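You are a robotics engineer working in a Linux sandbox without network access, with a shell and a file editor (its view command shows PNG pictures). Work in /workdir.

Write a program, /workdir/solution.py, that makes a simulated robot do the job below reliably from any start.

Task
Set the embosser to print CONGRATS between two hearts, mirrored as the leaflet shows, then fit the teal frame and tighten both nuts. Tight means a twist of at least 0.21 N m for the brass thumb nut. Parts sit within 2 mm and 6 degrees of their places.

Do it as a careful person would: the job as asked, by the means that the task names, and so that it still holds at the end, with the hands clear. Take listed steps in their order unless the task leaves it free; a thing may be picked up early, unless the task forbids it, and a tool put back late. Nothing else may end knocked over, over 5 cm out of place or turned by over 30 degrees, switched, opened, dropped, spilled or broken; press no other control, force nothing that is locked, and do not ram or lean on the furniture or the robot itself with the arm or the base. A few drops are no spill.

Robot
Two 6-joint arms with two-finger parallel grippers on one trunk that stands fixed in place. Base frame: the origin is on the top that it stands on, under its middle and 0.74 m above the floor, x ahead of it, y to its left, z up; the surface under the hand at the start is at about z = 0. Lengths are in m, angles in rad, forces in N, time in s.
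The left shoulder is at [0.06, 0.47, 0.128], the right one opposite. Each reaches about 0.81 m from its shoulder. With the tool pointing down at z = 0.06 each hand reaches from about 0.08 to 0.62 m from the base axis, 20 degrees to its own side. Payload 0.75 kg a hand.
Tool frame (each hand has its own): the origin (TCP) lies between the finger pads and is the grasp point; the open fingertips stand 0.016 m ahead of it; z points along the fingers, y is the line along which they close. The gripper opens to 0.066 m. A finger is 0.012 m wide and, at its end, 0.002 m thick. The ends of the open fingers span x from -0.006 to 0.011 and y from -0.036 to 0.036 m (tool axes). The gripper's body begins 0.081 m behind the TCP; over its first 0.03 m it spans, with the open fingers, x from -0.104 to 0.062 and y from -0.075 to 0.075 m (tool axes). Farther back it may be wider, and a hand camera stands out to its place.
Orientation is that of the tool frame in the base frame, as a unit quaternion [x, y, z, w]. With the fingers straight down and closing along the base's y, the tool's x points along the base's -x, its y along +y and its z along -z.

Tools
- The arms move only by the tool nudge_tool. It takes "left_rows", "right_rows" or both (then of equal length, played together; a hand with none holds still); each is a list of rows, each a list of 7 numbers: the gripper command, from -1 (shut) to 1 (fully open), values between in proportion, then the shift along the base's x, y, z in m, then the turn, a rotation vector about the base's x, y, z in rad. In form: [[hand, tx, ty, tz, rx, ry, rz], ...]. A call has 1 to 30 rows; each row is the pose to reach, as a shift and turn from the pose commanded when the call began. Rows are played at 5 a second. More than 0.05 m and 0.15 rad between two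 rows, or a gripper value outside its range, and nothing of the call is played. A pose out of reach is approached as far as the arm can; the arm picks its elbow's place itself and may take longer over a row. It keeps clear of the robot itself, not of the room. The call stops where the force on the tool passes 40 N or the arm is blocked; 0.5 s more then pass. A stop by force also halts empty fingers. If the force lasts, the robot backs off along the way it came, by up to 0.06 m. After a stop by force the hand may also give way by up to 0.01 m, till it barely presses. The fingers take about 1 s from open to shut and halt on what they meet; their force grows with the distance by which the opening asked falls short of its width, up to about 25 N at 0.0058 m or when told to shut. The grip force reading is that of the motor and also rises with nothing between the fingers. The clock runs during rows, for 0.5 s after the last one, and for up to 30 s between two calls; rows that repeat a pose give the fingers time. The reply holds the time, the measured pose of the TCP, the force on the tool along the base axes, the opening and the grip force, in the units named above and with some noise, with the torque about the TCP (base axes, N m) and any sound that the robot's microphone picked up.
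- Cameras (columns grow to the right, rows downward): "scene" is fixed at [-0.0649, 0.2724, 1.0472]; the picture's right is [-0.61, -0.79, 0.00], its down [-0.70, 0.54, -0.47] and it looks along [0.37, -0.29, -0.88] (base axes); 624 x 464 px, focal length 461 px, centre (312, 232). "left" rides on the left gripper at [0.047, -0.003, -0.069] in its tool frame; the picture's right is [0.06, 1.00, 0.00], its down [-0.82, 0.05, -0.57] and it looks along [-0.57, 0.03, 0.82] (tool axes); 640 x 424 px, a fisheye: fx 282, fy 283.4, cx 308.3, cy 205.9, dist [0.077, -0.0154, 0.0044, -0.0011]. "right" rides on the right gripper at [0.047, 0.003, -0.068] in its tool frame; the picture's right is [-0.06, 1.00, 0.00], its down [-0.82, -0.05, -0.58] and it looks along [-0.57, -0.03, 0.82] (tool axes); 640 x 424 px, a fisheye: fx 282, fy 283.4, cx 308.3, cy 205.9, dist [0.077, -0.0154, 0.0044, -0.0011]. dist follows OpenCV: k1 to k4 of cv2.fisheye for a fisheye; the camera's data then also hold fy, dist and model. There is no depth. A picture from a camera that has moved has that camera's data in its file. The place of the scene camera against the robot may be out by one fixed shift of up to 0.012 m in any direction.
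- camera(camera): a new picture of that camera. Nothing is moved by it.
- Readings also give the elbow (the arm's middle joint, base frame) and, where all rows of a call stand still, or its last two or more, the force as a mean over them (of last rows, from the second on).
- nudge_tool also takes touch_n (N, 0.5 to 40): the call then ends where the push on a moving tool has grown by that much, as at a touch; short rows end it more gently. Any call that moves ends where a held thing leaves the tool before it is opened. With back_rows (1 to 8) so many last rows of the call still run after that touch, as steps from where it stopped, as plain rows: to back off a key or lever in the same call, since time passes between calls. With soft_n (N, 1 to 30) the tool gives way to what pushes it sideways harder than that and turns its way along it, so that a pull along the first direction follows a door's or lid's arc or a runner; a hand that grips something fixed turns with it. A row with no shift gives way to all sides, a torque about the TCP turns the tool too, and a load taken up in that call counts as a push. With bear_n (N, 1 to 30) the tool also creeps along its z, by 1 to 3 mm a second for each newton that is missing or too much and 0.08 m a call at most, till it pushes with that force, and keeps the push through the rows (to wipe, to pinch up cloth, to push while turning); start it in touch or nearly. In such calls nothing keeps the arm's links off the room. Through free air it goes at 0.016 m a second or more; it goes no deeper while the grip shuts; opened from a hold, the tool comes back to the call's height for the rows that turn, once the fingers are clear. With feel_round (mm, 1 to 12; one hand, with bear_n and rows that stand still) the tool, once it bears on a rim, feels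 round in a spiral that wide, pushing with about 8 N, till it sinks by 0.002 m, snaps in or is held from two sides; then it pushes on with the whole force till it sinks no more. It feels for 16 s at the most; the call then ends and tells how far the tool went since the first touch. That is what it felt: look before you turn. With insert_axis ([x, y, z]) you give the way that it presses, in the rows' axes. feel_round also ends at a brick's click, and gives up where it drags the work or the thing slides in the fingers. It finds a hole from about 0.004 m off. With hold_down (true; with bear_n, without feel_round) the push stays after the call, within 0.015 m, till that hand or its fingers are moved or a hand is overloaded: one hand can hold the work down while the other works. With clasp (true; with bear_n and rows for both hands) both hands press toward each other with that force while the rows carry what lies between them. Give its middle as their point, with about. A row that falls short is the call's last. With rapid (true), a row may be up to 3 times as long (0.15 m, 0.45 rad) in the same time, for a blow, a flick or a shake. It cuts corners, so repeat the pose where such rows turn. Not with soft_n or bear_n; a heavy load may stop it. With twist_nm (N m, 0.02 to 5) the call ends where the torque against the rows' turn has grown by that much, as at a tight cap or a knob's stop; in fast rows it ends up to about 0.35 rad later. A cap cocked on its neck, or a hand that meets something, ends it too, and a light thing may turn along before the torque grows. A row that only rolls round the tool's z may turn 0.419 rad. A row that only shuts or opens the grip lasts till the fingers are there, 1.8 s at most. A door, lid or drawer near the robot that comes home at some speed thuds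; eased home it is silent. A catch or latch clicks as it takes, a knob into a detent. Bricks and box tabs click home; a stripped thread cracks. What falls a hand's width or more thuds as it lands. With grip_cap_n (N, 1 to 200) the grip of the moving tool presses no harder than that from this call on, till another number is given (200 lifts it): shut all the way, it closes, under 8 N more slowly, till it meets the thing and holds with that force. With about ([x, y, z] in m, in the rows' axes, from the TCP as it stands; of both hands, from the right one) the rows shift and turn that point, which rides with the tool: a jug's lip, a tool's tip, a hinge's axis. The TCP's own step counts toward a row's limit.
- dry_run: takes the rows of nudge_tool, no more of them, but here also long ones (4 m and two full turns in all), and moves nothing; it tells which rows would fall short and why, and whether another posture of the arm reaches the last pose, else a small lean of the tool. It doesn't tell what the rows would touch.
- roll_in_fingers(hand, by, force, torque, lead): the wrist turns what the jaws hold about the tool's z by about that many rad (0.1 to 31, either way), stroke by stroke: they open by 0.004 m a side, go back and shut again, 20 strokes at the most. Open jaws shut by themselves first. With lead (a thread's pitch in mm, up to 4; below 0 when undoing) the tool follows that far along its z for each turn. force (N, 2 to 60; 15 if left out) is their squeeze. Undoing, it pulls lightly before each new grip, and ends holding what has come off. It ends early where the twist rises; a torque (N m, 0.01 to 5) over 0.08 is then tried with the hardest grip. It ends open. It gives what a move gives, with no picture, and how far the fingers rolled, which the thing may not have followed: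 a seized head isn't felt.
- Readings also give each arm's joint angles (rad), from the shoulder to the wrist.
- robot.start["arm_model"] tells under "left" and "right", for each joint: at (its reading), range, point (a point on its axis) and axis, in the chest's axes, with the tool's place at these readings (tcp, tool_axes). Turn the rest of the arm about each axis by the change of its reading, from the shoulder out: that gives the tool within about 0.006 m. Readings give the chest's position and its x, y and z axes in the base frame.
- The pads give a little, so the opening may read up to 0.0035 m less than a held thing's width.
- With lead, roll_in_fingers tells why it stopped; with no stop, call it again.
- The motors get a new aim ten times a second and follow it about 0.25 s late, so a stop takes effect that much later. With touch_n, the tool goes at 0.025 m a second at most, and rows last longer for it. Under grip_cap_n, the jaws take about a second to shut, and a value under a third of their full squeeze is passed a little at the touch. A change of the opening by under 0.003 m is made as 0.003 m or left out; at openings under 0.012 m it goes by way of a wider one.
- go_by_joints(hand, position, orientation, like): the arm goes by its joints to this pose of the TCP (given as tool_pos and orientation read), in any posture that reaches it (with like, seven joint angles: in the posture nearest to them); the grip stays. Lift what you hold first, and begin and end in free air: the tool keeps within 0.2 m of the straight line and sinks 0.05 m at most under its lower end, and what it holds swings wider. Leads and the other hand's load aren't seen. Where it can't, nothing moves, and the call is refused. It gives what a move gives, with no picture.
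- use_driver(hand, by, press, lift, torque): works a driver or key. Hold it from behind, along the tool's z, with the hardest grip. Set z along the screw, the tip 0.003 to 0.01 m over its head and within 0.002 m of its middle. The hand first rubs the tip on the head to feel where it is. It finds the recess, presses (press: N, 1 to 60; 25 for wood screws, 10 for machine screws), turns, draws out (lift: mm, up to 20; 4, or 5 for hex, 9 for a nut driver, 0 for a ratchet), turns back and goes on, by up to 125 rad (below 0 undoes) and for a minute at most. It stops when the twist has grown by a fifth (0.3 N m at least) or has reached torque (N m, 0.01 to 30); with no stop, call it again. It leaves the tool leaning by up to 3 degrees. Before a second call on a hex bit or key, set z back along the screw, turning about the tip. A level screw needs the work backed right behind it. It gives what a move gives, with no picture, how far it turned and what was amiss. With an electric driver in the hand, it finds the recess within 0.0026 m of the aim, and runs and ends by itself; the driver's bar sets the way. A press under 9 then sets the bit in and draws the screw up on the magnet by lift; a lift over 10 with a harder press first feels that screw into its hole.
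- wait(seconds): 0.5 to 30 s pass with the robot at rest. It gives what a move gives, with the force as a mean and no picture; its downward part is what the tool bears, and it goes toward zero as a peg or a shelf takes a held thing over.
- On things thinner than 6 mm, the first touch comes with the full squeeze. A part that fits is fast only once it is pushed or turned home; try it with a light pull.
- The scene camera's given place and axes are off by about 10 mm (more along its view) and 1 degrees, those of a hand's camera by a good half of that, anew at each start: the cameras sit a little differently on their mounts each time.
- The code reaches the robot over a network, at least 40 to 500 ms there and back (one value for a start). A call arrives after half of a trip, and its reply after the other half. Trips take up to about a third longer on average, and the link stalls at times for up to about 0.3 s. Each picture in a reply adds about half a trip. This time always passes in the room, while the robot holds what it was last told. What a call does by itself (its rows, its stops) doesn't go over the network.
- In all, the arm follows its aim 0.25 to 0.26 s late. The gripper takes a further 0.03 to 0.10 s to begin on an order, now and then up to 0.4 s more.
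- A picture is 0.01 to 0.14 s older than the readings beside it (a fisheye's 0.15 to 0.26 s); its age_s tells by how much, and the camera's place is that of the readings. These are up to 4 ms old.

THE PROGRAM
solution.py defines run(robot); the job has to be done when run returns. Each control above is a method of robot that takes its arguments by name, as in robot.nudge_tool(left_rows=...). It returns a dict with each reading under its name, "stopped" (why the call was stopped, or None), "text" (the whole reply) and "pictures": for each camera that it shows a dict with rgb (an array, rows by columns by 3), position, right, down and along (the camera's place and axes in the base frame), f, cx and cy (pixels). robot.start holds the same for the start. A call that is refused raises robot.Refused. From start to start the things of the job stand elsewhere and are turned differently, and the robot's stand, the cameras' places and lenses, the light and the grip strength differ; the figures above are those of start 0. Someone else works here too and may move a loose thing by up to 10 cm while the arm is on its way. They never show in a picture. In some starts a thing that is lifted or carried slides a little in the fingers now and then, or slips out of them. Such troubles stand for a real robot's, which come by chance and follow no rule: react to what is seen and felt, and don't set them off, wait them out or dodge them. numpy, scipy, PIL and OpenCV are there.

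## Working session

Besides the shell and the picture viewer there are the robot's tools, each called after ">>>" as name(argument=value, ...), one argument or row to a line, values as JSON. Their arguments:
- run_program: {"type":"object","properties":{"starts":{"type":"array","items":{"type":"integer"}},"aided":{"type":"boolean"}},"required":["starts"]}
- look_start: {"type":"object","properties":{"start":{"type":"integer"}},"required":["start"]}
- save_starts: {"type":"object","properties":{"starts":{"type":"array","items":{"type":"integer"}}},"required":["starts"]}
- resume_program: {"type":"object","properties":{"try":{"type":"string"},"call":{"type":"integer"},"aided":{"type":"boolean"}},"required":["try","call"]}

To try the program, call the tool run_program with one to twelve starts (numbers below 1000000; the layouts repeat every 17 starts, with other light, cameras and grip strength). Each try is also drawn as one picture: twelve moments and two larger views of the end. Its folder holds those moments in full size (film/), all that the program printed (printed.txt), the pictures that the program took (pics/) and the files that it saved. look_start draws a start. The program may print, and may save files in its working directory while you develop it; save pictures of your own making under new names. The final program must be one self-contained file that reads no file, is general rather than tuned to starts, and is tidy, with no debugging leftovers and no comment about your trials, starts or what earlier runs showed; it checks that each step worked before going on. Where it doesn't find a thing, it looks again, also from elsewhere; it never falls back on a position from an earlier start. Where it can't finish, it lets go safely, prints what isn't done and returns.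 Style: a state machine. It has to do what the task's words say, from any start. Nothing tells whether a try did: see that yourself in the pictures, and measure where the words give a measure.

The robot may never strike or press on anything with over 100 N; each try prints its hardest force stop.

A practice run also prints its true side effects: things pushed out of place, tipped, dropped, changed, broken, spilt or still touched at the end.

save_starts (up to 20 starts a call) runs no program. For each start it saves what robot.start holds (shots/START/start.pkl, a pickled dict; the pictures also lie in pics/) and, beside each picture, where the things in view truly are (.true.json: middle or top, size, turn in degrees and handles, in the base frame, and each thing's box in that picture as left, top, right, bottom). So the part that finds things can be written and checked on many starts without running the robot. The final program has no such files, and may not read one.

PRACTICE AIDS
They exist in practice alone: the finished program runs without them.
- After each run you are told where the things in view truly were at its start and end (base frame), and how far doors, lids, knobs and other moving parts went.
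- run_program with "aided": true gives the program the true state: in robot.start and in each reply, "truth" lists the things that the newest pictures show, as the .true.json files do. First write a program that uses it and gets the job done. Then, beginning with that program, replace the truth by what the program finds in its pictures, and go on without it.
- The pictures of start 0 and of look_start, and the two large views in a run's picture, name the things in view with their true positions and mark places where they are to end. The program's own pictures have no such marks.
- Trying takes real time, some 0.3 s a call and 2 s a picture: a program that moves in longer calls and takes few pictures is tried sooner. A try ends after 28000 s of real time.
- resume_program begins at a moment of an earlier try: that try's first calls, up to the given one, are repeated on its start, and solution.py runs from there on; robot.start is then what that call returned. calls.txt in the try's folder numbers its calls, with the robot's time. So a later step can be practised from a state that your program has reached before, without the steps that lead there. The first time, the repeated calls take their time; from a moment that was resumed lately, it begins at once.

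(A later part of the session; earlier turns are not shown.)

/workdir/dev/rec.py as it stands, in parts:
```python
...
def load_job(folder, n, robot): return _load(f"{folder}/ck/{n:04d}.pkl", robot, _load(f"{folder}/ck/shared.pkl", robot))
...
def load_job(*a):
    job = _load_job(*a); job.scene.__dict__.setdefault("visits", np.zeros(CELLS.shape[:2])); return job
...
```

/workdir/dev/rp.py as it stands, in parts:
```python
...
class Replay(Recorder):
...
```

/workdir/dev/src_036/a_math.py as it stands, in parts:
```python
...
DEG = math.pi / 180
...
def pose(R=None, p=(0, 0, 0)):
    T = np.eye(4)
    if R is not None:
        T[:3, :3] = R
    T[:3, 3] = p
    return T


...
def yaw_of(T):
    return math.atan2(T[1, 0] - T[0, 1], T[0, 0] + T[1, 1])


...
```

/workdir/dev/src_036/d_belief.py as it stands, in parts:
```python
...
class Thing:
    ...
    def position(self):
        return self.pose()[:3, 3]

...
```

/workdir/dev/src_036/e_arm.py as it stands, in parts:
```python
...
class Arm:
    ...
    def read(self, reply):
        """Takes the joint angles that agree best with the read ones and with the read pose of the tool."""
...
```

```bash
cd /workdir; wc -l src/*; cat src/f_scene.py
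```

```text
   106 src/a_math.py
   224 src/b_edges.py
   180 src/c_parts.py
    87 src/d_belief.py
   308 src/e_arm.py
   438 src/f_scene.py
   121 src/g_plan.py
   169 src/h_steps.py
   510 src/i_job.py
     4 src/z_run.py
  2147 total


# ---------------------------------------------------------------- finding things

TABLE = np.array([[0.0, -0.7], [0.68, 0.32]])       # the part of the top that is searched
CELLS = np.stack(np.meshgrid(*[np.arange(*ends, 0.02) for ends in TABLE.T], [0.02], indexing="ij"), -1)[:, :, 0]
SLIDE = spread(*mm(0.5, 0.2, 2), 0.004, 0.008, 0.004)       # how a thing may move between the fingers
NUDGE = on_table(2 * MM, 0.01)                              # and on the table
# the larger moves that are tried where a thing fits badly: each a step from its believed pose, and a doubt
SHOVES = [(shift(x), on_table(3 * MM, 0.02)) for x in mm(0, -7, 7, -14, 14, -21, 21)]


def slips(thing):
    """The like for a held thing, which may also swivel between the pads."""
    pads = inv(thing.local) @ shift(z=10 * MM)
    return [(pads @ pose(rot(Y_AXIS * angle)) @ inv(pads), 4 * SLIDE + anyhow(1.5 * MM, 0.06))
            for angle in (0, 0.2, -0.2, 0.4, -0.4, 0.6, -0.6, 0.8, -0.8)]


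def closeness(point, radius):
    return np.exp(-0.5 * np.sum((CELLS - point)[..., :2] ** 2, -1) / radius ** 2)


def corners(box):
    B, lo, hi = box
    return apply(B, list(itertools.product(*zip(lo, hi))))


class View:
    """A picture of a hand camera, with that hand's fingers masked out."""

    def __init__(self, arm, rgb):
        self.arm, self.photo = arm, Photo(rgb, arm.lens)
        self.hulls = [apply(arm.pose(), hull) for hull in finger_hulls(arm.opening)]
        self.photo.clear &= ~self.silhouette(self.hulls, 2)
        self.seen, self.attempts = set(), {}

    def eye(self):
        return self.arm.camera.position()

    def pixels(self, points):
        return self.arm.lens.project(apply(inv(self.arm.camera.pose()), points))

    def silhouette(self, hulls, margin):
        mask = np.zeros(self.arm.lens.shape, np.uint8)
        for hull in hulls:
            dense = np.linspace(hull[:, None], hull[None], 8).reshape(-1, 3)
            cv2.fillConvexPoly(mask, cv2.convexHull(np.round(self.pixels(dense)).astype(np.int32)), 1)
        return cv2.dilate(mask, np.ones((2 * margin + 1,) * 2, np.uint8)) > 0

    def sharpness(self, points):
        """Pixels to the millimetre on a level surface, along its foreshortened way."""
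        way = self.eye() - points
        return self.arm.lens.f[0] * MM * way[..., 2] / np.sum(way ** 2, -1)

    def on_level(self, rays, z):
        rays = rays @ self.arm.camera.pose()[:3, :3].T
        eye = self.eye()
        return eye + rays * ((z - eye[2]) / np.minimum(rays[..., 2:], -0.05))

    def blobs(self, channel, threshold, skip=None, share=0.45):
        """For each patch of colour: the rays of its core, and whether all of it is in sight."""
        value = cv2.GaussianBlur(self.photo.channels[channel], (0, 0), 0.8)
        clear = self.photo.clear if skip is None else self.photo.clear & ~skip
        inner = cv2.erode(clear.astype(np.uint8), np.ones((3, 3), np.uint8), borderValue=0) > 0
        _, labels, stats, _ = cv2.connectedComponentsWithStats(((value > threshold) & clear).astype(np.uint8))
        for label in np.flatnonzero(stats[1:, 4] > 25) + 1:
            u, v, w, h = stats[label, :4]
            window = np.s_[v:v + h, u:u + w]
            core = labels[window] == label
            core &= value[window] > share * np.percentile(value[window][core], 90)
            yield self.arm.lens.grid[window][core], bool(inner[window][core].all())

    def sweep(self, outline, low, high, yaws, cell):
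        """The pose on the table, between two corners, at which the outline best agrees with the picture."""
        rows = outline.rows[outline.rows[:, 6:8].any(1)]
        pad = math.ceil(np.linalg.norm(rows[:, :2], axis=1).max() / cell) + 1
        nx, ny = np.ceil(np.subtract(high, low) / cell).astype(int)
        grid = (np.moveaxis(np.mgrid[-pad:nx + pad, -pad:ny + pad, :1], 0, -1)[:, :, 0]) * cell + np.r_[low, 0]
        heights, slopes = rows[:, 2].round(2), {}
        for z in np.unique(heights):
            uv = self.pixels(grid + z * UP)
            slope = np.array(np.gradient(cv2.GaussianBlur(self.photo.sample("light", uv), (0, 0), 0.7)))
            slopes[z] = slope / (np.hypot(*slope) + 0.03) * self.photo.shows(uv)
        found = []
        for yaw in yaws:
            R, score = rot(UP * yaw), np.zeros((nx, ny), np.float32)
            for row, z in zip(rows, heights):
                i, j = np.round((R @ row[:3])[:2] / cell).astype(int) + pad
                rising, part = unit((R @ row[6:9])[:2]), slopes[z][:, i:i + nx, j:j + ny]
                score += rising[0] * part[0] + rising[1] * part[1]
            i, j = np.unravel_index(score.argmax(), score.shape)
            found.append((score[i, j], flat(low[0] + i * cell, low[1] + j * cell, yaw)))
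        return max(found, key=lambda entry: entry[0])[1]


def extent(points):
    """Middle, short side, long side and the long side's direction of the rectangle round some points."""
    middle, sides, angle = cv2.minAreaRect((points[:, :2] / MM).astype(np.float32))
    return mm(*middle), min(sides) * MM, max(sides) * MM, (angle + 90 * (sides[1] > sides[0])) * DEG


def across_the_table(T):
    """The same pose of a symmetric bar, with its x axis to the robot's right."""
    return T if T[1, 0] < 0 else T @ flat(0, 0, math.pi)


class Scene:
    """The things on the table, as the hand cameras have seen them."""

    YAWS = np.arange(48) * 7.5 * DEG

    def __init__(self, robot):
        self.belief = Belief()
        self.arms = [Arm(robot, side, self.belief) for side in ("right", "left")]
        self.glyphs = {letter: Glyph(letter) for letter in STROKES}
        self.templates = np.array([[standard(glyph.drawn(1.15 * Glyph.PATCH @ rot(UP * yaw) + glyph.middle))
                                    for yaw in self.YAWS] for glyph in self.glyphs.values()])
        self.nut_outline = nut_outline()
        self.rail = self.frame = self.leaflet = None
        self.parts = []                     # tiles and nuts
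        self.clutter = []                   # boxes round other things that may stand tall
        self.unseen = np.ones(CELLS.shape[:2])      # for each cell of the table: how likely it hides a part
        self.visits = np.zeros(CELLS.shape[:2])     # and how often it has been searched since a part went missing
        for arm in self.arms:
            self.measure_mount(arm, robot.start["pictures"][arm.side]["rgb"])

    def things(self):
        return [thing for thing in (self.rail, self.frame, self.leaflet, *self.parts) if thing]

    def loose(self):
        return [part for part in self.parts if part.carrier is None]

    def forget(self, thing):
        """The thing is not where it was believed to be, but it will not be far."""
        if thing is self.frame:
            self.frame = None
        elif thing in self.parts:
            self.parts.remove(thing)
            self.unseen += 10 * closeness(thing.position(), 0.07)
            self.visits *= 1 - closeness(thing.position(), 0.1)
        thing.put(thing.pose(), np.eye(6))

    def likeliest_hiding_place(self):
        """The middle of the stretch of table that most needs a look."""
        cells = CELLS.reshape(-1, 3)
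        covered = hidden(cells, 100 * UP, self.clutter + self.leaflet.boxes()).reshape(self.unseen.shape)
        score = cv2.GaussianBlur(self.unseen * ~covered, (0, 0), 2.2, borderType=cv2.BORDER_CONSTANT)
        target = cells[np.argmax(score * 0.3 ** self.visits)]
        self.visits += closeness(target, 0.05)
        return target

    def pin_frame(self, home):
        """On its studs the frame has next to no play, and the countersinks of its holes show."""
        self.frame.put(self.rail.pose() @ home, spread(*mm(0.3, 0.3, 0.1), 0.001, 0.0005, 0.002), self.rail)
        self.frame.outline = frame_outline(4.5 * MM)

    def doubt_heading(self, arm):
        """One arm alone cannot tell an error of its first joint from a turn of all things about that joint."""
        way, twist = np.eye(len(self.belief.cov))[arm.slot.start], arm.sensitivity()[:, arm.slot.start]
        for thing in self.things():
            way[thing.slot] = adjoint(inv(thing.pose())) @ twist
        self.belief.cov += (1.3 * DEG) ** 2 * np.outer(way, way)

    # -- following known things

    def measure_mount(self, arm, rgb):
        """Finds how the camera sits on its hand, from the fingers that it sees."""
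        fingers = Thing(self.belief, "fingers", finger_outline(arm.opening), np.eye(4), anyhow(0.2 * MM, 0.002), arm)
        T, H = self.belief.expect(fingers, arm.camera)
        photo, best = Photo(rgb, arm.lens), None
        for leap in sorted(itertools.product(mm(0, -8, 8), mm(0, -8, 8), mm(0, -11, 11, -22, 22)), key=np.linalg.norm):
            fit = fit_outline(photo, fingers.outline, shift(*leap) @ T, H @ self.belief.cov @ H.T, starts=300)
            if fit and (best is None or fit.count * fit.share > best.count * best.share):
                best = fit
            if best and best.share > 0.93 and best.count > 115:
                break
        if best and best.share > 0.6:
            self.belief.absorb(fingers, arm.camera, best)

    def riders(self, view, carrier):
        """The things that ride on the carrier and are large enough in the picture to be measured."""
        return [thing for thing in self.things()
                if thing.carrier is carrier and (thing is self.frame or view.sharpness(thing.position()) > 1)]

    def blockers(self, thing, T, riders):
        """The boxes of other things that may hide the thing at T, in its axes."""
        others = [other for other in self.things() if other not in (thing, self.rail, *riders)]
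        if thing in self.parts:
            others = [other for other in others
                      if other not in self.parts or np.linalg.norm(other.position() - T[:3, 3]) < 0.12]
        return moved_boxes([box for other in others for box in other.boxes()], inv(T))

    def fit(self, view, thing, leap=np.eye(4), extra=0.0, starts=80, riders=()):
        T, H = self.belief.expect(thing, view.arm.camera)
        cov = 2 * H @ self.belief.cov @ H.T + anyhow(0.15 * MM, 0.001) + extra
        outline = thing.outline
        for rider in riders:
            outline = outline.joined(rider.outline, rider.local)
        blockers = self.blockers(thing, thing.pose() @ leap, riders)
        return fit_outline(view.photo, outline, T @ leap, cov, blockers, starts=starts)

    def track(self, view, thing, stray=0.0, leaps=(), share=0.55, count=30, riders=()):
        """Measures a thing near where it is believed to be: it may have strayed a little, or made one of the leaps.
        Together with its riders it is measured only roughly, but no single edge can mislead."""
        fit = self.fit(view, thing, extra=stray, riders=riders)
        if fit and (fit.share < (share if thing.carrier in self.arms else 0.8) or fit.share_of(ACROSS, 1.0) < 0.5):
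            to_beat = fit.count + 4
            for leap, cov in leaps:
                other = self.fit(view, thing, leap, cov, riders=riders)
                if other and other.count > to_beat and other.share > fit.share + 0.03:
                    fit, stray, to_beat = other, cov, other.count
        view.attempts[thing] = fit
        if not fit or fit.share < share or fit.count < count:
            return
        T, H = self.belief.expect(thing, view.arm.camera)
        surprise, expected = pose_to_step(inv(T) @ fit.T), H @ self.belief.cov @ H.T + anyhow(0.15 * MM, 0.003)
        if np.any(stray) and surprise @ np.linalg.solve(expected, surprise) > 25:
            thing.doubt(stray + np.outer(surprise, surprise))
        self.belief.absorb(thing, view.arm.camera, fit, 4 if riders else 1)
        view.seen.add(thing)

    def observe(self, arm):
        """Takes a picture and brings everything that it shows up to date."""
        view = View(arm, arm.snap())
        riders = self.riders(view, self.rail) if self.rail else []
        if riders:
            self.track(view, self.rail, NUDGE, SHOVES, riders=riders)
        for thing in self.things():
            if thing.carrier in self.arms:
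                thing.doubt(SLIDE / 40)
                self.track(view, thing, SLIDE, slips(thing), share=0.62)
            elif thing in riders and thing is not self.frame:
                thing.doubt(on_table(0.05 * MM, 0.002))
                self.track(view, thing, on_table(0.5 * MM, 0.02), share=0.62, count=20)
            elif thing in riders or riders and thing is self.rail:
                self.track(view, thing)
            elif thing in (self.rail, self.frame):
                self.track(view, thing, NUDGE, SHOVES)
        if self.rail:
            self.find_parts(view)
        return view

    def _best_of(self, view, thing, guesses, share, count):
        """Puts the thing at the guess (a pose and a doubt) that fits best, if any fits well."""
        before, riders, fits = thing.pose(), self.riders(view, thing), []
        for guess, cov in guesses:
            thing.put(guess, cov)
            fits.append((self.fit(view, thing, starts=300, riders=riders), guess, cov))
        fits = [entry for entry in fits if entry[0] and entry[0].share > share and entry[0].count > count]
        if not fits:
            thing.put(before, on_table(0.01, 0.05))
            return False
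        enough = 0.97 * max(fit.count * fit.share for fit, _, _ in fits)
        fit, guess, cov = next(entry for entry in fits if entry[0].count * entry[0].share >= enough)
        thing.put(guess, 4 * cov)
        self.belief.absorb(thing, view.arm.camera, fit, 4 if riders else 1)
        self.track(view, thing)
        return True

    # -- finding the large things

    @staticmethod
    def _teal_bars(view, z):
        """The poses that the frame may have, if it lies at this height."""
        for rays, whole in view.blobs("teal", 0.3):
            middle, width, length, yaw = extent(view.on_level(rays, z + FRAME_HEIGHT))
            if 0.03 < width < 0.085 and 0.22 < length < 0.42:
                slack = 0 if whole else max(0.32 - length, 0) / 2
                yield from (across_the_table(flat(*middle, yaw, z) @ shift(x)) for x in {-slack, 0, slack})

    def find_frame(self, view):
        """At first the frame lies on the table. If it is lost later, it may lie on other things, and tilted."""
        frame = self.frame or Thing(self.belief, "frame", frame_outline(), np.eye(4), np.eye(6))
        level, tilted = on_table(0.02, 0.06), spread(0.02, 0.02, 0.01, 0.12, 0.06, 0.06)
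        ways = [(0, level), (RAIL_TOP, level), (RAIL_TOP, tilted), (STUD_TOP, tilted)][:4 if self.rail else 1]
        if self._best_of(view, frame, [(T, cov) for z, cov in ways for T in self._teal_bars(view, z)], 0.65, 80):
            self.frame = frame
            return True
        return False

    def find_rail(self, view):
        rail = self.rail or Thing(self.belief, "rail", rail_outline(), np.eye(4), np.eye(6))
        if self.frame.carrier is rail:
            guesses = [(T @ shift(z=-RAIL_TOP), on_table(0.02, 0.06)) for T in self._teal_bars(view, RAIL_TOP)]
        else:
            best = view.sweep(rail.outline, (0.1, -0.5), (0.58, 0.2), np.arange(-120, -59, 2) * DEG, 2 * MM)
            guesses = [(best @ shift(k * POCKET_PITCH), on_table(3 * MM, 0.02)) for k in (-1, 0, 1)]
        if self._best_of(view, rail, guesses, 0.65, 100):
            self.rail = rail
            return True
        return False

    def find_leaflet(self, view):
        leaflet = self.leaflet or Thing(self.belief, "leaflet", leaflet_outline(), np.eye(4), np.eye(6))
        behind = max(self.rail.position()[0], self.frame.position()[0]) + 0.025
        yaws = np.arange(-102, -77, 2) * DEG
        best = view.sweep(leaflet.outline, (behind, -0.45), (behind + 0.15, 0.15), yaws, 4 * MM)
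        if self._best_of(view, leaflet, [(best, spread(*mm(8, 4, 1), 0.03, 0.002, 0.02))], 0.6, 45):
            self.leaflet = leaflet

    # -- finding tiles and nuts

    def _try_pose(self, view, outline, T, turn_sigma):
        """Fits a part that stands at about T; gives the fit and the pose that it finds."""
        camera = view.arm.camera.pose()
        reach = np.linalg.norm(T[:3, 3] - camera[:3, 3])
        cov = spread(*np.array([0.008, 0.008, 0.005]) * (reach + 0.08), 0.006, 0.006, turn_sigma)
        near = [box for thing in self.parts if 0.015 < np.linalg.norm(thing.position() - T[:3, 3]) < 0.07
                for box in thing.boxes()]
        fit = fit_outline(view.photo, outline, inv(camera) @ T, cov, moved_boxes(near, inv(T)), starts=12)
        return fit, fit and camera @ fit.T

    def _read_tile(self, view, points, z):
        middle = points.mean(0)
        scores = self.templates @ standard(view.photo.sample("red", view.pixels(middle + 1.15 * Glyph.PATCH)))
        best = None
        for index in np.argsort(-scores.max(1))[:3]:
            if scores[index].max() < max(0.55, scores.max() - 0.1):
                break
            glyph = list(self.glyphs.values())[index]
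            guess = flat(*middle[:2], self.YAWS[scores[index].argmax()], z) @ shift(*-glyph.middle)
            fit, T = self._try_pose(view, glyph.outline, guess, 0.12)
            if fit and glyph.letter == "O":
                fit, T = max((self._try_pose(view, glyph.outline, guess @ flat(0, 0, turn * DEG), 0.15)
                              for turn in range(0, 180, 22)), key=lambda entry: entry[0].count if entry[0] else 0)
            if fit and fit.share_of(BODY) > 0.3:
                likeness = glyph.likeness(view.photo, fit.T)
                if likeness > 0.75 and (best is None or likeness > best[0]):
                    best = likeness, glyph.letter, glyph.outline, fit, T
        return best

    def _read_nut(self, view, points, z):
        middle = extent(points)[0]
        fit, T = self._try_pose(view, self.nut_outline, flat(*middle, 0, z), 0.001)
        if not fit or fit.share_of(BODY) < 0.6:
            return None
        angles = np.arange(12) * 30 * DEG
        rings = mm(1.5, 8)[:, None, None] * np.stack([np.cos(angles), np.sin(angles), 0 * angles], 1) + NUT_HEIGHT * UP
        uv = view.arm.lens.project(apply(fit.T, rings))
        bore, face = np.median(view.photo.sample("brass", uv) + view.photo.sample("light", uv), 1)
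        return (fit.share, "nut", self.nut_outline, fit, T) if face - bore > 0.15 else None

    def _supports(self, view, ray, height):
        """The heights at which a part that is seen along this ray may stand."""
        heights = [0.0]
        for thing, top, half in ((self.rail, RAIL_TOP, mm(165, 32)), (self.frame, FRAME_HEIGHT, mm(163, 26))):
            if thing and thing.carrier not in self.arms:
                z = thing.position()[2] + top
                if np.all(np.abs(apply(inv(thing.pose()), view.on_level(ray, z + height))[:2]) < half):
                    heights += [z, POCKET_FLOOR] if thing is self.rail else [z, z + NUT_REST] if thing.carrier else [z]
        return heights

    def _in_plain_sight(self, view, points, but=None):
        boxes = [box for thing in self.things() if thing is not but for box in thing.boxes()] + self.clutter
        return view.photo.shows(view.pixels(points)) & ~hidden(points, view.eye(), boxes, 2 * MM)

    def find_parts(self, view):
        """Updates the loose tiles and nuts from a picture: new ones, moved ones and ones that have gone."""
        skip = view.silhouette([corners(box) for thing in self.things() if thing.carrier or thing is self.leaflet
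                                for box in thing.boxes() if thing is not self.frame or thing.carrier is view.arm], 2)
        missed, hints = self.loose(), []
        letters = "red", 0.16, 25.3 * MM, mm(7, 26), self._read_tile
        nuts = "yellow or glare", 0.42, 12 * MM, mm(20, 48), self._read_nut
        for channel, threshold, height, (least, most), read in (letters, nuts):
            for rays, whole in view.blobs(channel, threshold, skip):
                sightings, places = [], []
                for z in self._supports(view, rays.mean(0), height):
                    points = view.on_level(rays, z + height)
                    _, width, length, _ = extent(points)
                    if least < length < most and view.sharpness(points.mean(0)) > 0.6:
                        places.append(points.mean(0))
                        sightings.append(whole and least < width and read(view, points, z))
                sightings = [sighting for sighting in sightings if sighting]
                if sightings:
                    part = self._note(view, *max(sightings, key=lambda entry: entry[0] + entry[3].share))
                    missed = [other for other in missed if other is not part]
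                else:
                    hints += places[:1]
        for part in missed:
            box = part.pose(), mm(-14, -14, 18), mm(14, 14, 27)
            if view.sharpness(part.position()) > max(0.8, 0.7 * part.quality) and \
                    self._in_plain_sight(view, corners(box), part).all():
                patch = view.silhouette([corners(box)], 0)
                if part.kind != "nut" or np.sum(view.photo.channels["yellow"][patch] > 0.42) < 20:
                    self.forget(part)
        self._update_unseen(view, hints)

    def _update_unseen(self, view, hints):
        """What was in plain sight hides nothing, except where a patch of red or brass could not be made out."""
        cells = CELLS.reshape(-1, 3)
        shown = np.all([self._in_plain_sight(view, cells + offset) for offset in
                        mm((17, 0, 8), (-17, 0, 8), (0, 17, 8), (0, -17, 8))], 0) & (view.sharpness(cells) > 0.7)
        self.unseen *= np.where(shown, 0.15, 1).reshape(self.unseen.shape)
        for place in hints:
            if all(np.linalg.norm((place - part.position())[:2]) > 0.02 for part in self.parts):
                self.unseen = np.maximum(self.unseen, 6 * closeness(place, 0.025))

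    def _note(self, view, score, kind, outline, fit, T):
        quality = score * view.sharpness(T[:3, 3])
        known = [part for part in self.loose() if np.linalg.norm((part.position() - T[:3, 3])[:2]) < 0.014]
        part = known[0] if known else Thing(self.belief, kind, outline, T, np.eye(6))
        if not known:
            self.parts.append(part)
        period = 1e-3 if kind == "nut" else math.pi if kind in SAME_UPSIDE_DOWN else 2 * math.pi
        turn = round(yaw_of(inv(T) @ part.pose()) / period) * period
        fit, T = fit.turned(turn), T @ flat(0, 0, turn)
        step = pose_to_step(inv(part.pose()) @ T)
        same = known and part.kind == kind and abs(step[5]) < 0.25
        if same and np.linalg.norm(step[:3]) < 2 * MM + 2 * MM / min(quality, part.quality):
            part.doubt(on_table(0.3 * MM, 0.02))
        elif quality > min(0.85 * part.quality, 1.2) or same:
            part.kind, part.outline, part.quality = kind, outline, 0.0
            z = T[2, 3] if T[2, 3] > 5 * MM else 0.0
            part.put(flat(*T[:2, 3], yaw_of(T), z), on_table(0.01, 0.2) + spread(0, 0, z / 10, 0, 0, 0))
        else:
            return part
        view.seen.add(part)
        part.quality = max(part.quality, quality)
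        self.belief.absorb(part, view.arm.camera, fit)
        return part

    # -- finding what stands in the way

    def find_clutter(self, view):
        """A wooden stand belongs to another kit: tall things stand on it, and beyond it."""
        skip = view.silhouette([corners(box) for box in self.leaflet.boxes()], 4) if self.leaflet else None
        for rays, _ in view.blobs("yellow", 0.33, skip):
            points = view.on_level(rays, 0.03)
            points = points[(view.eye()[2] - 0.03 > 0.65 * np.linalg.norm(points - view.eye(), axis=1)) &
                            np.all((points[:, :2] > TABLE[0]) & (points[:, :2] < TABLE[1]), 1)]
            if len(points) > 50:
                middle, width, length, yaw = extent(points)
                if width > 0.04 and length > 0.06:
                    away = math.copysign(math.pi / 2, middle[1] - self.rail.position()[1])
                    half = np.array([length, width, 0]) / 2
                    self.clutter += [(flat(*middle, yaw), -half, half + 0.115 * UP),
                                     (flat(*middle, away), mm(70, -60, 0), mm(400, 60, 135))]
```

```bash
cd /workdir; cat > /tmp/p.py <<'E'
exec(open('/workdir/dev/rp.py').read().split("if __name__")[0])
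run='036_start101'; R=Replay(run)
last=None
for f in sorted(os.listdir(f'/workdir/runs/{run}/ck')):
    if f[0] not in '01': continue
    k=int(f[:4])
    R.n=k; job=load_job(f'/workdir/runs/{run}',k,R)
    s=' '.join(f"{t.kind}:{np.round(t.position()*1000).astype(int)} {yaw_of(t.pose())/DEG:.0f}" for t in job.scene.parts if t.kind in 'PE')
    s2=' '.join(f"{t.kind}:{np.round(t.position()*200).astype(int)} {yaw_of(t.pose())/DEG/5:.0f}" for t in job.scene.parts if t.kind in 'P')
    if s2!=last: print(k,s)
    last=s2
E
python3 /tmp/p.py; ls runs/036_start101/film; cat src/i_job.py
```

```text
0 
7 E:[ 276 -263    0] -85 P:[ 433 -345    0] -97
36 E:[ 283 -272    0] -89 P:[ 436 -360    0] -99
78 E:[ 283 -272    0] -87 P:[ 438 -360    0] -98
324 E:[ 285 -272    0] -87 P:[ 442 -348    0] -50
368 E:[ 285 -272    0] -87 P:[ 443 -349    0] -52
375 E:[ 285 -272    0] -87 P:[ 442 -349    0] -52
382 E:[ 285 -272    0] -87 P:[ 443 -349    0] -51
00_0s.png
01_48s.png
02_112s.png
03_167s.png
04_267s.png
05_381s.png
06_598s.png
07_826s.png
08_1026s.png
09_1208s.png
10_1493s.png
11_1708s.png


# ---------------------------------------------------------------- the job

State = enum.Enum("State", "FIND_RAIL SURVEY CHOOSE SEARCH APPROACH GRASP RELAY CARRY SEAT RELEASE "
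                           "VERIFY RUN_DOWN TIGHTEN CHECK RECOVER FINISH DONE")

OVERVIEWS = [(0.39, -0.17, 0.36), (0.33, -0.15, 0.3), (0.33, -0.3, 0.33), (0.3, -0.05, 0.33), (0.42, -0.22, 0.3)]
LOOKOUTS = {"right": [(0.3, -0.15), (0.18, -0.08), (0.07, -0.18), (0.11, -0.29), (0.22, -0.34), (0.3, -0.52),
                      (0.38, -0.4), (0.52, -0.48), (0.55, -0.39)],
            "left": [(0.36, -0.05), (0.48, 0.1), (0.35, 0.15), (0.22, 0.1), (0.1, 0.12)]}
IN_PLACE = spread(*mm(0.6, 0.6, 0.3), 0.005, 0.005, 0.03)
SEATING_TWIST = 0.1
HARDEST_TWIST, HARD_STROKES = 0.4, 7
PROVING_TWISTS = [0.28] * 2 + [0.26] * 3 + [0.24] * 4 + [0.22] * 6      # N m; 0.21 is tight
MOST_MISHAPS, MOST_LOOKS = 25, 50


class Job:
    """The state machine: each state is a method that gives the next state."""

    def __init__(self, robot):
        self.robot, self.scene = robot, Scene(robot)
        self.right, self.left = self.scene.arms
        self.steps = list_steps()
        self.state = State.FIND_RAIL
        self.step = self.part = self.grip = self.origin = None
        self.arm = self.right
        self.lean = np.eye(4)               # of the tool on a nut that is at the end of its reach
        self.parked = set()
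        self.surveyed = self.row_checked = False
        self.looks = 0                      # taken in the present search
        self.shunned = []                   # poses of the tool at which a grip has failed
        self.mishaps = 0
        self.trouble = None

    def run(self):
        while self.state is not State.DONE:
            try:
                self.state = getattr(self, self.state.name.lower())()
            except (Interrupted, self.robot.Refused, np.linalg.LinAlgError) as reason:
                print(f"{self.state.name}: {reason}")
                self.mishaps += 1
                self.state = State.RECOVER if self.mishaps < MOST_MISHAPS + 5 else State.DONE
        for step in self.steps:
            if not step.done:
                print(f"not done: {step.name}")
        print(self.trouble or "the job is done")

    def give_up(self, trouble):
        self.trouble = trouble
        return State.FINISH

    # -- moving about

    def room(self, arm=None):
        return Room(self.scene, arm or self.arm)

    def holding(self):
        return self.part is not None and self.part.carrier is self.arm

    def travel(self, arm, q):
        if q is None:
            raise Interrupted(f"the {arm.side} arm cannot reach")
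        self.parked.discard(arm)
        arm.follow(self.room(arm).route(q, arm.opening))

    def rise(self, arm, height=HOVER):
        arm.follow([list(np.linspace(arm.q, self.room(arm).lifted(arm.q, height), 4)[1:])], 0.06, touching=True)

    def park(self, arm):
        if arm not in self.parked:
            self.travel(arm, arm.solve(flat(0.3, arm.shoulder[1], 0, 0.27) @ DOWN))
            self.parked.add(arm)

    def take_turn(self, arm):
        """Gives the table to one arm."""
        self.park(self.left if arm is self.right else self.right)
        self.arm = arm

    def look_from_afar(self, arm, target, distance, yaws=(0,)):
        q = self.room(arm).vantage(np.array([*target[:2], 0]), distance, yaws)
        if q is None:
            return None
        self.travel(arm, q)
        view = self.scene.observe(arm)
        if self.scene.rail and not self.scene.leaflet:
            self.scene.find_leaflet(view)
        return view

    # -- finding things

    def find_rail(self):
        """Finds the rail, the frame and the leaflet: at first, and again if one of them has been moved."""
        scene, found = self.scene, set()
        self.mishaps += 1
        if self.mishaps > MOST_MISHAPS:
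            return self.give_up("the rail or the frame was lost from sight too often")
        if not self.holding():
            self.take_turn(self.right)
        for x, y, distance in OVERVIEWS:
            view = self.look_from_afar(self.arm, (x, y), distance)
            if view is None:
                continue
            if scene.frame and scene.frame.carrier or scene.frame in view.seen or scene.find_frame(view):
                found.add("frame")
            if scene.rail in view.seen or "frame" in found and scene.find_rail(view):
                found.add("rail")
            if len(found) == 2 and not scene.leaflet:
                scene.find_leaflet(view)
            if len(found) == 2 and scene.leaflet:
                return State.CHOOSE if self.surveyed else State.SURVEY
        return self.give_up("the rail, the frame or the leaflet was not found")

    def survey(self):
        for arm in self.scene.arms:
            self.take_turn(arm)
            if arm is self.left:
                self.scene.doubt_heading(self.right)
            for target in LOOKOUTS[arm.side]:
                view = self.look_from_afar(arm, target, 0.27)
                if view:
                    self.scene.track(view, self.scene.leaflet)
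                    self.scene.find_clutter(view)
        self.surveyed = True
        return State.CHOOSE

    def missing(self):
        """The kinds of the parts that are still to be fitted, and are not known to stand anywhere."""
        wanted = collections.Counter(step.kind for step in self.steps if not step.part and step.kind != "frame")
        return list(wanted - collections.Counter(part.kind for part in self.scene.loose()))

    def search(self):
        """Looks for missing parts from one more place; in time, from closer up and from other sides."""
        self.looks += 1
        if self.looks > MOST_LOOKS:
            return self.give_up("not found: " + ", ".join(map(name_of, self.missing())))
        target = self.scene.likeliest_hiding_place()
        distance = 0.2 if self.looks < 20 else 0.16
        yaws = np.roll([0, -1.2, 1.2], self.looks // 6)
        for arm in (self.left, self.right) if target[1] > 0.03 else (self.right, self.left):
            if Room(self.scene, arm, alone=True).vantage(target * (1, 1, 0), distance, yaws) is not None:
                self.take_turn(arm)
                self.look_from_afar(arm, target, distance, yaws)
                break
        return State.CHOOSE

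    # -- fetching

    def choose(self):
        scene = self.scene
        if self.holding():
            return State.CARRY if self.grip.direct else State.RELAY
        if scene.frame is None:
            return State.FIND_RAIL
        step = next((step for step in self.steps if not step.done), None)
        if step is None or step.kind == "frame" and not self.row_checked:
            return State.CHECK
        if step is not self.step:
            self.step, self.shunned = step, []
        if step.tries > 12:
            return self.give_up(f"{step.name} could not be fitted")
        if step.part:
            self.part = step.part
            return State.RUN_DOWN if step.verified else State.VERIFY
        if self.missing():
            return State.SEARCH
        self.looks = 0
        parts = [scene.frame] if step.kind == "frame" else [part for part in scene.loose() if part.kind == step.kind]
        for part, home in itertools.product(parts, step.homes if step.may_be_home else ()):
            miss = np.abs(gap(scene.rail.pose() @ home, part.pose()))
            if np.all(miss < [3 * MM, 3 * MM, step.rest + 3 * MM, 0.1, 0.1, 0.27]):
                self.part, step.part, step.home = part, part, home
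                step.may_be_home = step.screwed         # a nut on its thread must not be lifted off again
                part.put(self.place(step.rest / 2), IN_PLACE + spread(0, 0, step.rest / 2, 0, 0, 0), scene.rail)
                return State.VERIFY
        home = apply(scene.rail.pose(), step.homes[0][:3, 3])
        plans = [(plan_grip(scene, step, part.pose(), [part], shun=self.shunned), part) for part in parts]
        plans = [(grip.cost + 3 * np.linalg.norm(part.position() - home), grip, part) for grip, part in plans if grip]
        if not plans:
            print(f"the part for {step.name} cannot be gripped where it seems to be")
            step.tries += 4
            for part in parts:
                scene.forget(part)
            return State.CHOOSE
        _, self.grip, self.part = min(plans, key=lambda plan: plan[0])
        return State.APPROACH

    def approach(self):
        """Hovers over the part, and makes sure that it is still there."""
        grip, part = self.grip, self.part
        self.take_turn(grip.arm)
        self.step.tries += 0.5
        self.shunned.append(grip.arm.tool_at(grip.q))
        expected = part.position()
        grip.arm.set_opening(grip.opening)
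        self.travel(grip.arm, self.room().lifted(grip.q, HOVER))
        view = self.scene.observe(grip.arm)
        if part not in view.seen:
            self.scene.forget(part)
            return State.CHOOSE
        q = grip.arm.solve(part.pose() @ grip.hold, grip.q, roll_slack=0.13)
        if part.kind != self.step.kind or np.linalg.norm(part.position() - expected) > 0.015 or q is None or \
                np.abs(q - grip.q).max() > 0.15 or \
                Room(self.scene, grip.arm, [part]).clearance([grip.arm.tool_at(q)], grip.opening) < 0:
            self.shunned.pop()
            return State.CHOOSE
        grip.q = q
        return State.GRASP

    def grasp(self):
        arm, part, step = self.arm, self.part, self.step
        step.tries += 0.5
        goal = arm.tool_at(self.grip.q)
        arm.follow([list(np.linspace(arm.q, self.room().lifted(self.grip.q, 0.02), 3)[1:]), [self.grip.q]], 0.05)
        if np.linalg.norm(gap(arm.pose(), goal)[:3]) > 1.2 * MM:
            arm.settle(goal, 1.2 * MM)
        arm.set_opening(0)
        if abs(arm.opening - JAWS.get(step.kind, TILE_JAWS).width + 1.5 * MM) > 3.5 * MM:
            raise Interrupted(f"the fingers did not close on the part for {step.name}")
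        self.shunned.pop()
        self.origin, step.may_be_home = part.pose(), True
        # the pads centre the part between them and square it up
        local = inv(arm.pose()) @ part.pose()
        square = inv(self.grip.hold)
        pitch = rotvec(local[:3, :3] @ square[:3, :3].T)[1]
        local = pose(rot(Y_AXIS * pitch) @ square[:3, :3], local[:3, 3] * (1, 0, 1))
        sides = adjoint(inv(pose(local[:3, :3])))
        part.put(arm.pose() @ local, sides @ spread(*mm(1, 0.4, 1), 0.008, 0.015, 0.008) @ sides.T, arm)
        self.rise(arm)
        return State.CHOOSE

    def relay(self):
        """Sets the part down where it can be gripped in the way that fitting it needs."""
        arm, part = self.arm, self.part
        self.grip.direct = False
        spot = plan_relay(self.scene, self.step, arm, part)
        if spot is None:
            return self.give_up(f"there is no free place to set down the part for {self.step.name}")
        self.bring_over(spot, 2 * HOVER)
        self.scene.observe(arm)
        if self.room().distances(apply(spot, [5 * MM * UP]))[0] < 0.025:
            self.step.tries += 0.5
            return State.RELAY
        self.set_down(spot)
        return State.CHOOSE

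    def bring_over(self, spot, height=HOVER):
        q = self.arm.solve(spot @ inv(self.part.local), roll_slack=0.2)
        self.travel(self.arm, q if q is None else self.room().lifted(q, height))

    def set_down(self, spot):
        arm, part = self.arm, self.part
        arm.glide(shift(z=5 * MM) @ spot @ inv(part.local))
        if part.position()[2] > spot[2, 3] + 12 * MM:
            raise Interrupted("something is in the way")
        arm.glide(shift(z=-1 * MM) @ spot @ inv(part.local), 0.02, touching=True)
        T = part.pose()
        arm.set_opening(JAWS.get(self.step.kind, TILE_JAWS).openings[1])
        part.put(flat(*T[:2, 3], yaw_of(T)), on_table(2 * MM, 0.05))
        self.rise(arm)

    # -- fitting

    def place(self, height):
        """The pose of the part at some height over its home."""
        return self.scene.rail.pose() @ shift(z=height) @ self.step.home

    def height(self):
        """How high the part's highest key point is over its home."""
        points = np.c_[self.step.key_points, np.zeros(len(self.step.key_points))]
        return apply(inv(self.place(0)) @ self.part.pose(), points)[:, 2].max()

    def carry(self):
        arm, part, step, scene = self.arm, self.part, self.step, self.scene
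        finish = best_home(scene, step, arm, inv(part.local))
        if finish is None:
            return State.RELAY
        step.home = finish[1]
        self.bring_over(self.place(step.mouth + 4 * MM), 0.026)
        step.tries += 0.5
        return self.hindrance() or State.SEAT

    def sees_rail(self, view):
        return any(self.scene.rail in (thing, thing.carrier) for thing in view.seen)

    def hindrance(self):
        """Measures the held part and the rail; gives the state that has to come first if either is amiss."""
        view = self.scene.observe(self.arm)
        if not self.sees_rail(view):
            return State.FIND_RAIL
        swivelled = tilt_of(self.grip.hold @ self.part.local) > 0.15
        if swivelled or self.part not in view.seen and self.step.tries < 6:
            return State.RELAY
        return None

    def line_up(self, offset):
        """Trims the wrist until the shoulder alone would take the part into the mouth."""
        arm, step = self.arm, self.step
        for slack in np.linspace(1, 1.5, 12) * step.slack:
            goal = self.place(step.mouth) @ shift(*offset)
            if step.kind == "nut":
                goal[:3, :3] = self.part.pose()[:3, :3]
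            turns, (x, y, _, yaw) = arm.fine_step(self.part.pose(), goal)
            points = step.key_points @ goal[:2, :2].T
            misses = ((x, y) + yaw * points[:, ::-1] * (-1, 1)) @ goal[:2, :2]
            if np.abs(misses).max() < slack:
                return True
            if np.abs(turns[arm.WRIST]).max() > 0.03:
                return False
            arm.turn_joints(turns, arm.WRIST)
        return False

    def sink_to(self, height):
        """Moves the part up or down by the shoulder alone, which keeps it in line."""
        arm = self.arm
        lever = (adjoint(shift(*-self.part.position())) @ arm.chain(arm.q)[1])[2, 1]
        arm.turn_joints(np.eye(6)[1] * (height - self.height()) / lever, arm.SHOULDER)

    def seat(self):
        arm, part, step, scene = self.arm, self.part, self.step, self.scene
        for attempt in range(10):
            arm.glide(self.place(step.mouth + 4 * MM) @ inv(part.local), 0.04)
            if state := self.hindrance():
                self.rise(arm)
                return state
            offset = rot(UP * 2.4 * attempt)[:2, 0] * 0.25 * MM * max(attempt - 1, 0) ** 0.7       # on a spiral
            if self.height() < step.mouth + 1 * MM or not self.line_up(offset):
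                continue
            for beyond in (1.3 * MM, 2.8 * MM):
                self.sink_to(step.mouth - step.catch - beyond)
                if step.kind in ("frame", "nut"):
                    scene.observe(arm)
                if self.height() < step.mouth - step.catch:
                    return State.RELEASE
            scene.rail.doubt(on_table(0.5 * MM, 0.004))
            self.sink_to(step.mouth + 4 * MM)
        self.rise(arm)
        return State.RELAY

    def release(self):
        """Lowers the engaged part all the way, and lets go."""
        arm, part, step, scene = self.arm, self.part, self.step, self.scene
        if self.height() > step.rest + 8 * MM:
            arm.glide(self.place(step.rest + 1 * MM) @ inv(part.local), 0.015, touching=True)
        self.sink_to(step.rest)
        arm.set_opening(JAWS.get(step.kind, TILE_JAWS).openings[1])
        scene.rail.doubt(on_table(0.5 * MM, 0.004))
        part.put(self.place(step.rest), IN_PLACE, scene.rail)
        step.part = part
        self.rise(arm)
        return State.VERIFY

    def sight(self, part):
        """Whether a part on the rail shows: from here, or else from two other places."""
        for yaws in (None, (0, 0.6, -0.6), (1.2, -1.2, 0.6)):
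            view = self.look_from_afar(self.arm, part.position(), 0.15, yaws) if yaws else self.scene.observe(self.arm)
            if view and part is not self.scene.frame and not (part in view.seen and view.attempts[part].share > 0.8):
                self.scene.track(view, part, 0.0, [(np.eye(4), anyhow(2 * MM, 0.08))])
            if view and part in view.seen:
                return True
        return False

    def verify(self):
        """Looks whether the part is home (a nut: on its stud), and if so counts it as fitted."""
        part, step, scene = self.part, self.step, self.scene
        sighted = self.sight(part)
        if not sighted and not self.sees_rail(scene.observe(self.arm)):
            return State.FIND_RAIL
        if not sighted or not step.is_home(part, step.rest):
            self.take_back(step)
            return State.CHOOSE
        step.verified, step.done = True, step.kind != "nut"
        if part is scene.frame:
            scene.pin_frame(step.home)
        return State.CHOOSE

    def take_back(self, step):
        """The step's part is not in its place."""
        self.scene.forget(step.part)
        step.part, step.verified, step.done = None, False, False
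        step.tries += 0.5

    # -- tightening

    def see_nut(self):
        """Measures the nut on its stud, and the rail, which a stroke may have nudged."""
        self.scene.rail.doubt(on_table(0.5 * MM, 0.003))
        self.part.doubt(spread(0, 0, 0.7 * MM, 0, 0, 0))
        if self.part not in self.scene.observe(self.arm).seen:
            self.step.verified = False
            raise Interrupted("the nut does not show on its stud")

    def centre_on_nut(self, offset=0.0):
        """Brings the fingers round the nut; tells whether they are well placed."""
        arm = self.arm
        for attempt in range(5):
            goal = on_nut(self.part, self.lean, yaw_of(arm.pose() @ DOWN)) @ shift(-offset)
            miss = np.max(np.abs(gap(arm.pose(), goal))[:5] / [1.2 * MM, 1.2 * MM, 1.3 * MM, 0.035, 0.035])
            if miss < 1 + 0.15 * attempt or attempt == 4:
                return miss < 2
            arm.glide(goal)

    def stroke(self, turn, pace, squeeze, twist):
        """Grips the nut, turns it, lets go and turns back; tells whether the nut resisted with that twist."""
        arm, start = self.arm, self.arm.q
        resisted = arm.screw(turn, pace, THREAD_PITCH, squeeze, twist)
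        if abs(arm.opening - JAWS["nut"].width) > 6 * MM:
            raise Interrupted("the nut is not between the fingers")
        if not resisted:
            self.part.local = self.part.local @ shift(z=-np.clip(self.height(), 0, turn / (2 * math.pi) * THREAD_PITCH))
        arm.set_opening(TURNING_OPENING)
        arm.roll((start - arm.q) @ arm.roll_way)
        self.see_nut()
        return resisted

    def run_down(self):
        """Spins the nut down its stud, stroke by stroke, until it meets the frame."""
        part, step = self.part, self.step
        step.tries += 1
        for angle, arm in itertools.product(range(11), sorted(self.scene.arms, key=lambda arm: arm is not self.arm)):
            self.lean = leaning(part.position() - arm.shoulder, angle * DEG)
            if plan := plan_strokes(self.scene, arm, part, self.lean):
                break
        else:
            return self.give_up(f"there is no room to turn {step.name}")
        start, span = plan
        self.take_turn(arm)
        arm.set_opening(TURNING_OPENING)
        self.travel(arm, self.room().lifted(start, 0.025))
        self.see_nut()
        step.may_be_home = step.screwed = True
        resisted = False
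        for _ in range(math.ceil(1.7 * step.rest / THREAD_PITCH * 2 * math.pi / span)):
            self.centre_on_nut()
            if self.height() > 1.2 * THREAD_PITCH and not resisted:
                resisted = self.stroke(span, 0.4, 10, SEATING_TWIST)
            elif resisted := self.stroke(min(span, 2.2), 0.1, FULL_SQUEEZE, SEATING_TWIST):
                return State.TIGHTEN
        self.rise(arm)
        return State.CHOOSE

    def tighten(self):
        """Twists as hard as the pads hold, in short strokes, until the wrist has felt well over the twist asked for."""
        for count, twist in enumerate([HARDEST_TWIST] * HARD_STROKES + PROVING_TWISTS):
            centred = self.centre_on_nut(2 * MM)
            resisted = self.stroke(0.6, 0.03, FULL_SQUEEZE, twist)
            if resisted and centred and count >= HARD_STROKES and self.height() < 2 * MM:
                print(f"{self.step.name} holds a twist of {twist} N m")
                self.step.done = True
                break
        self.step.tries += 2
        self.rise(self.arm)
        return State.CHOOSE

    def check(self):
        """Looks along the rail, before the frame covers the tiles and at the end."""
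        scene, placed, seen = self.scene, [step for step in self.steps if step.done], set()
        self.take_turn(self.right)
        for x in (0.06, -0.06):
            view = self.look_from_afar(self.arm, apply(scene.rail.pose(), x * X_AXIS), 0.16)
            if view and scene.rail not in view.seen:
                return State.FIND_RAIL
            seen |= view.seen if view else set()
        amiss = [step for step in placed
                 if not ((step.part in seen or self.sight(step.part)) and step.is_home(step.part))]
        if len(placed) == len(self.steps):
            names = ", ".join(step.name for step in amiss)
            return self.give_up(f"not seen in its place at the end: {names}") if amiss else State.FINISH
        for step in amiss:
            self.take_back(step)
        self.row_checked = not amiss
        return State.CHOOSE

    # -- when things go wrong

    def recover(self):
        """After a stop: notes whether the part is still in the fingers, gets the hand into free air, and looks."""
        arm, part = self.arm, self.part
        if self.mishaps > MOST_MISHAPS:
            self.trouble = self.trouble or "too many moves were stopped"
        if self.holding():
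            arm.set_opening(0)
            if arm.opening < JAWS.get(part.kind, TILE_JAWS).width - 6 * MM:
                self.scene.forget(part)
        if not self.holding():
            arm.set_opening(max(arm.opening, self.grip.opening if self.grip else FULL_OPENING))
        if arm.pose()[2, 3] < 0.09:
            self.rise(arm)
        if self.trouble:
            return State.FINISH
        if not self.surveyed:
            return State.FIND_RAIL
        if self.step:
            self.step.tries += 0.5
        self.scene.observe(arm)
        return State.CHOOSE

    def finish(self):
        """Puts down what a hand still holds, where it came from or else at a free place, and takes the hands away."""
        if self.holding():
            spot, self.origin = self.origin, None
            if spot is None:
                spot = plan_relay(self.scene, self.step, self.arm, self.part)
            if spot is not None:
                self.bring_over(spot)
                self.set_down(spot)
        for arm in self.scene.arms:
            self.park(arm)
        return State.DONE
```

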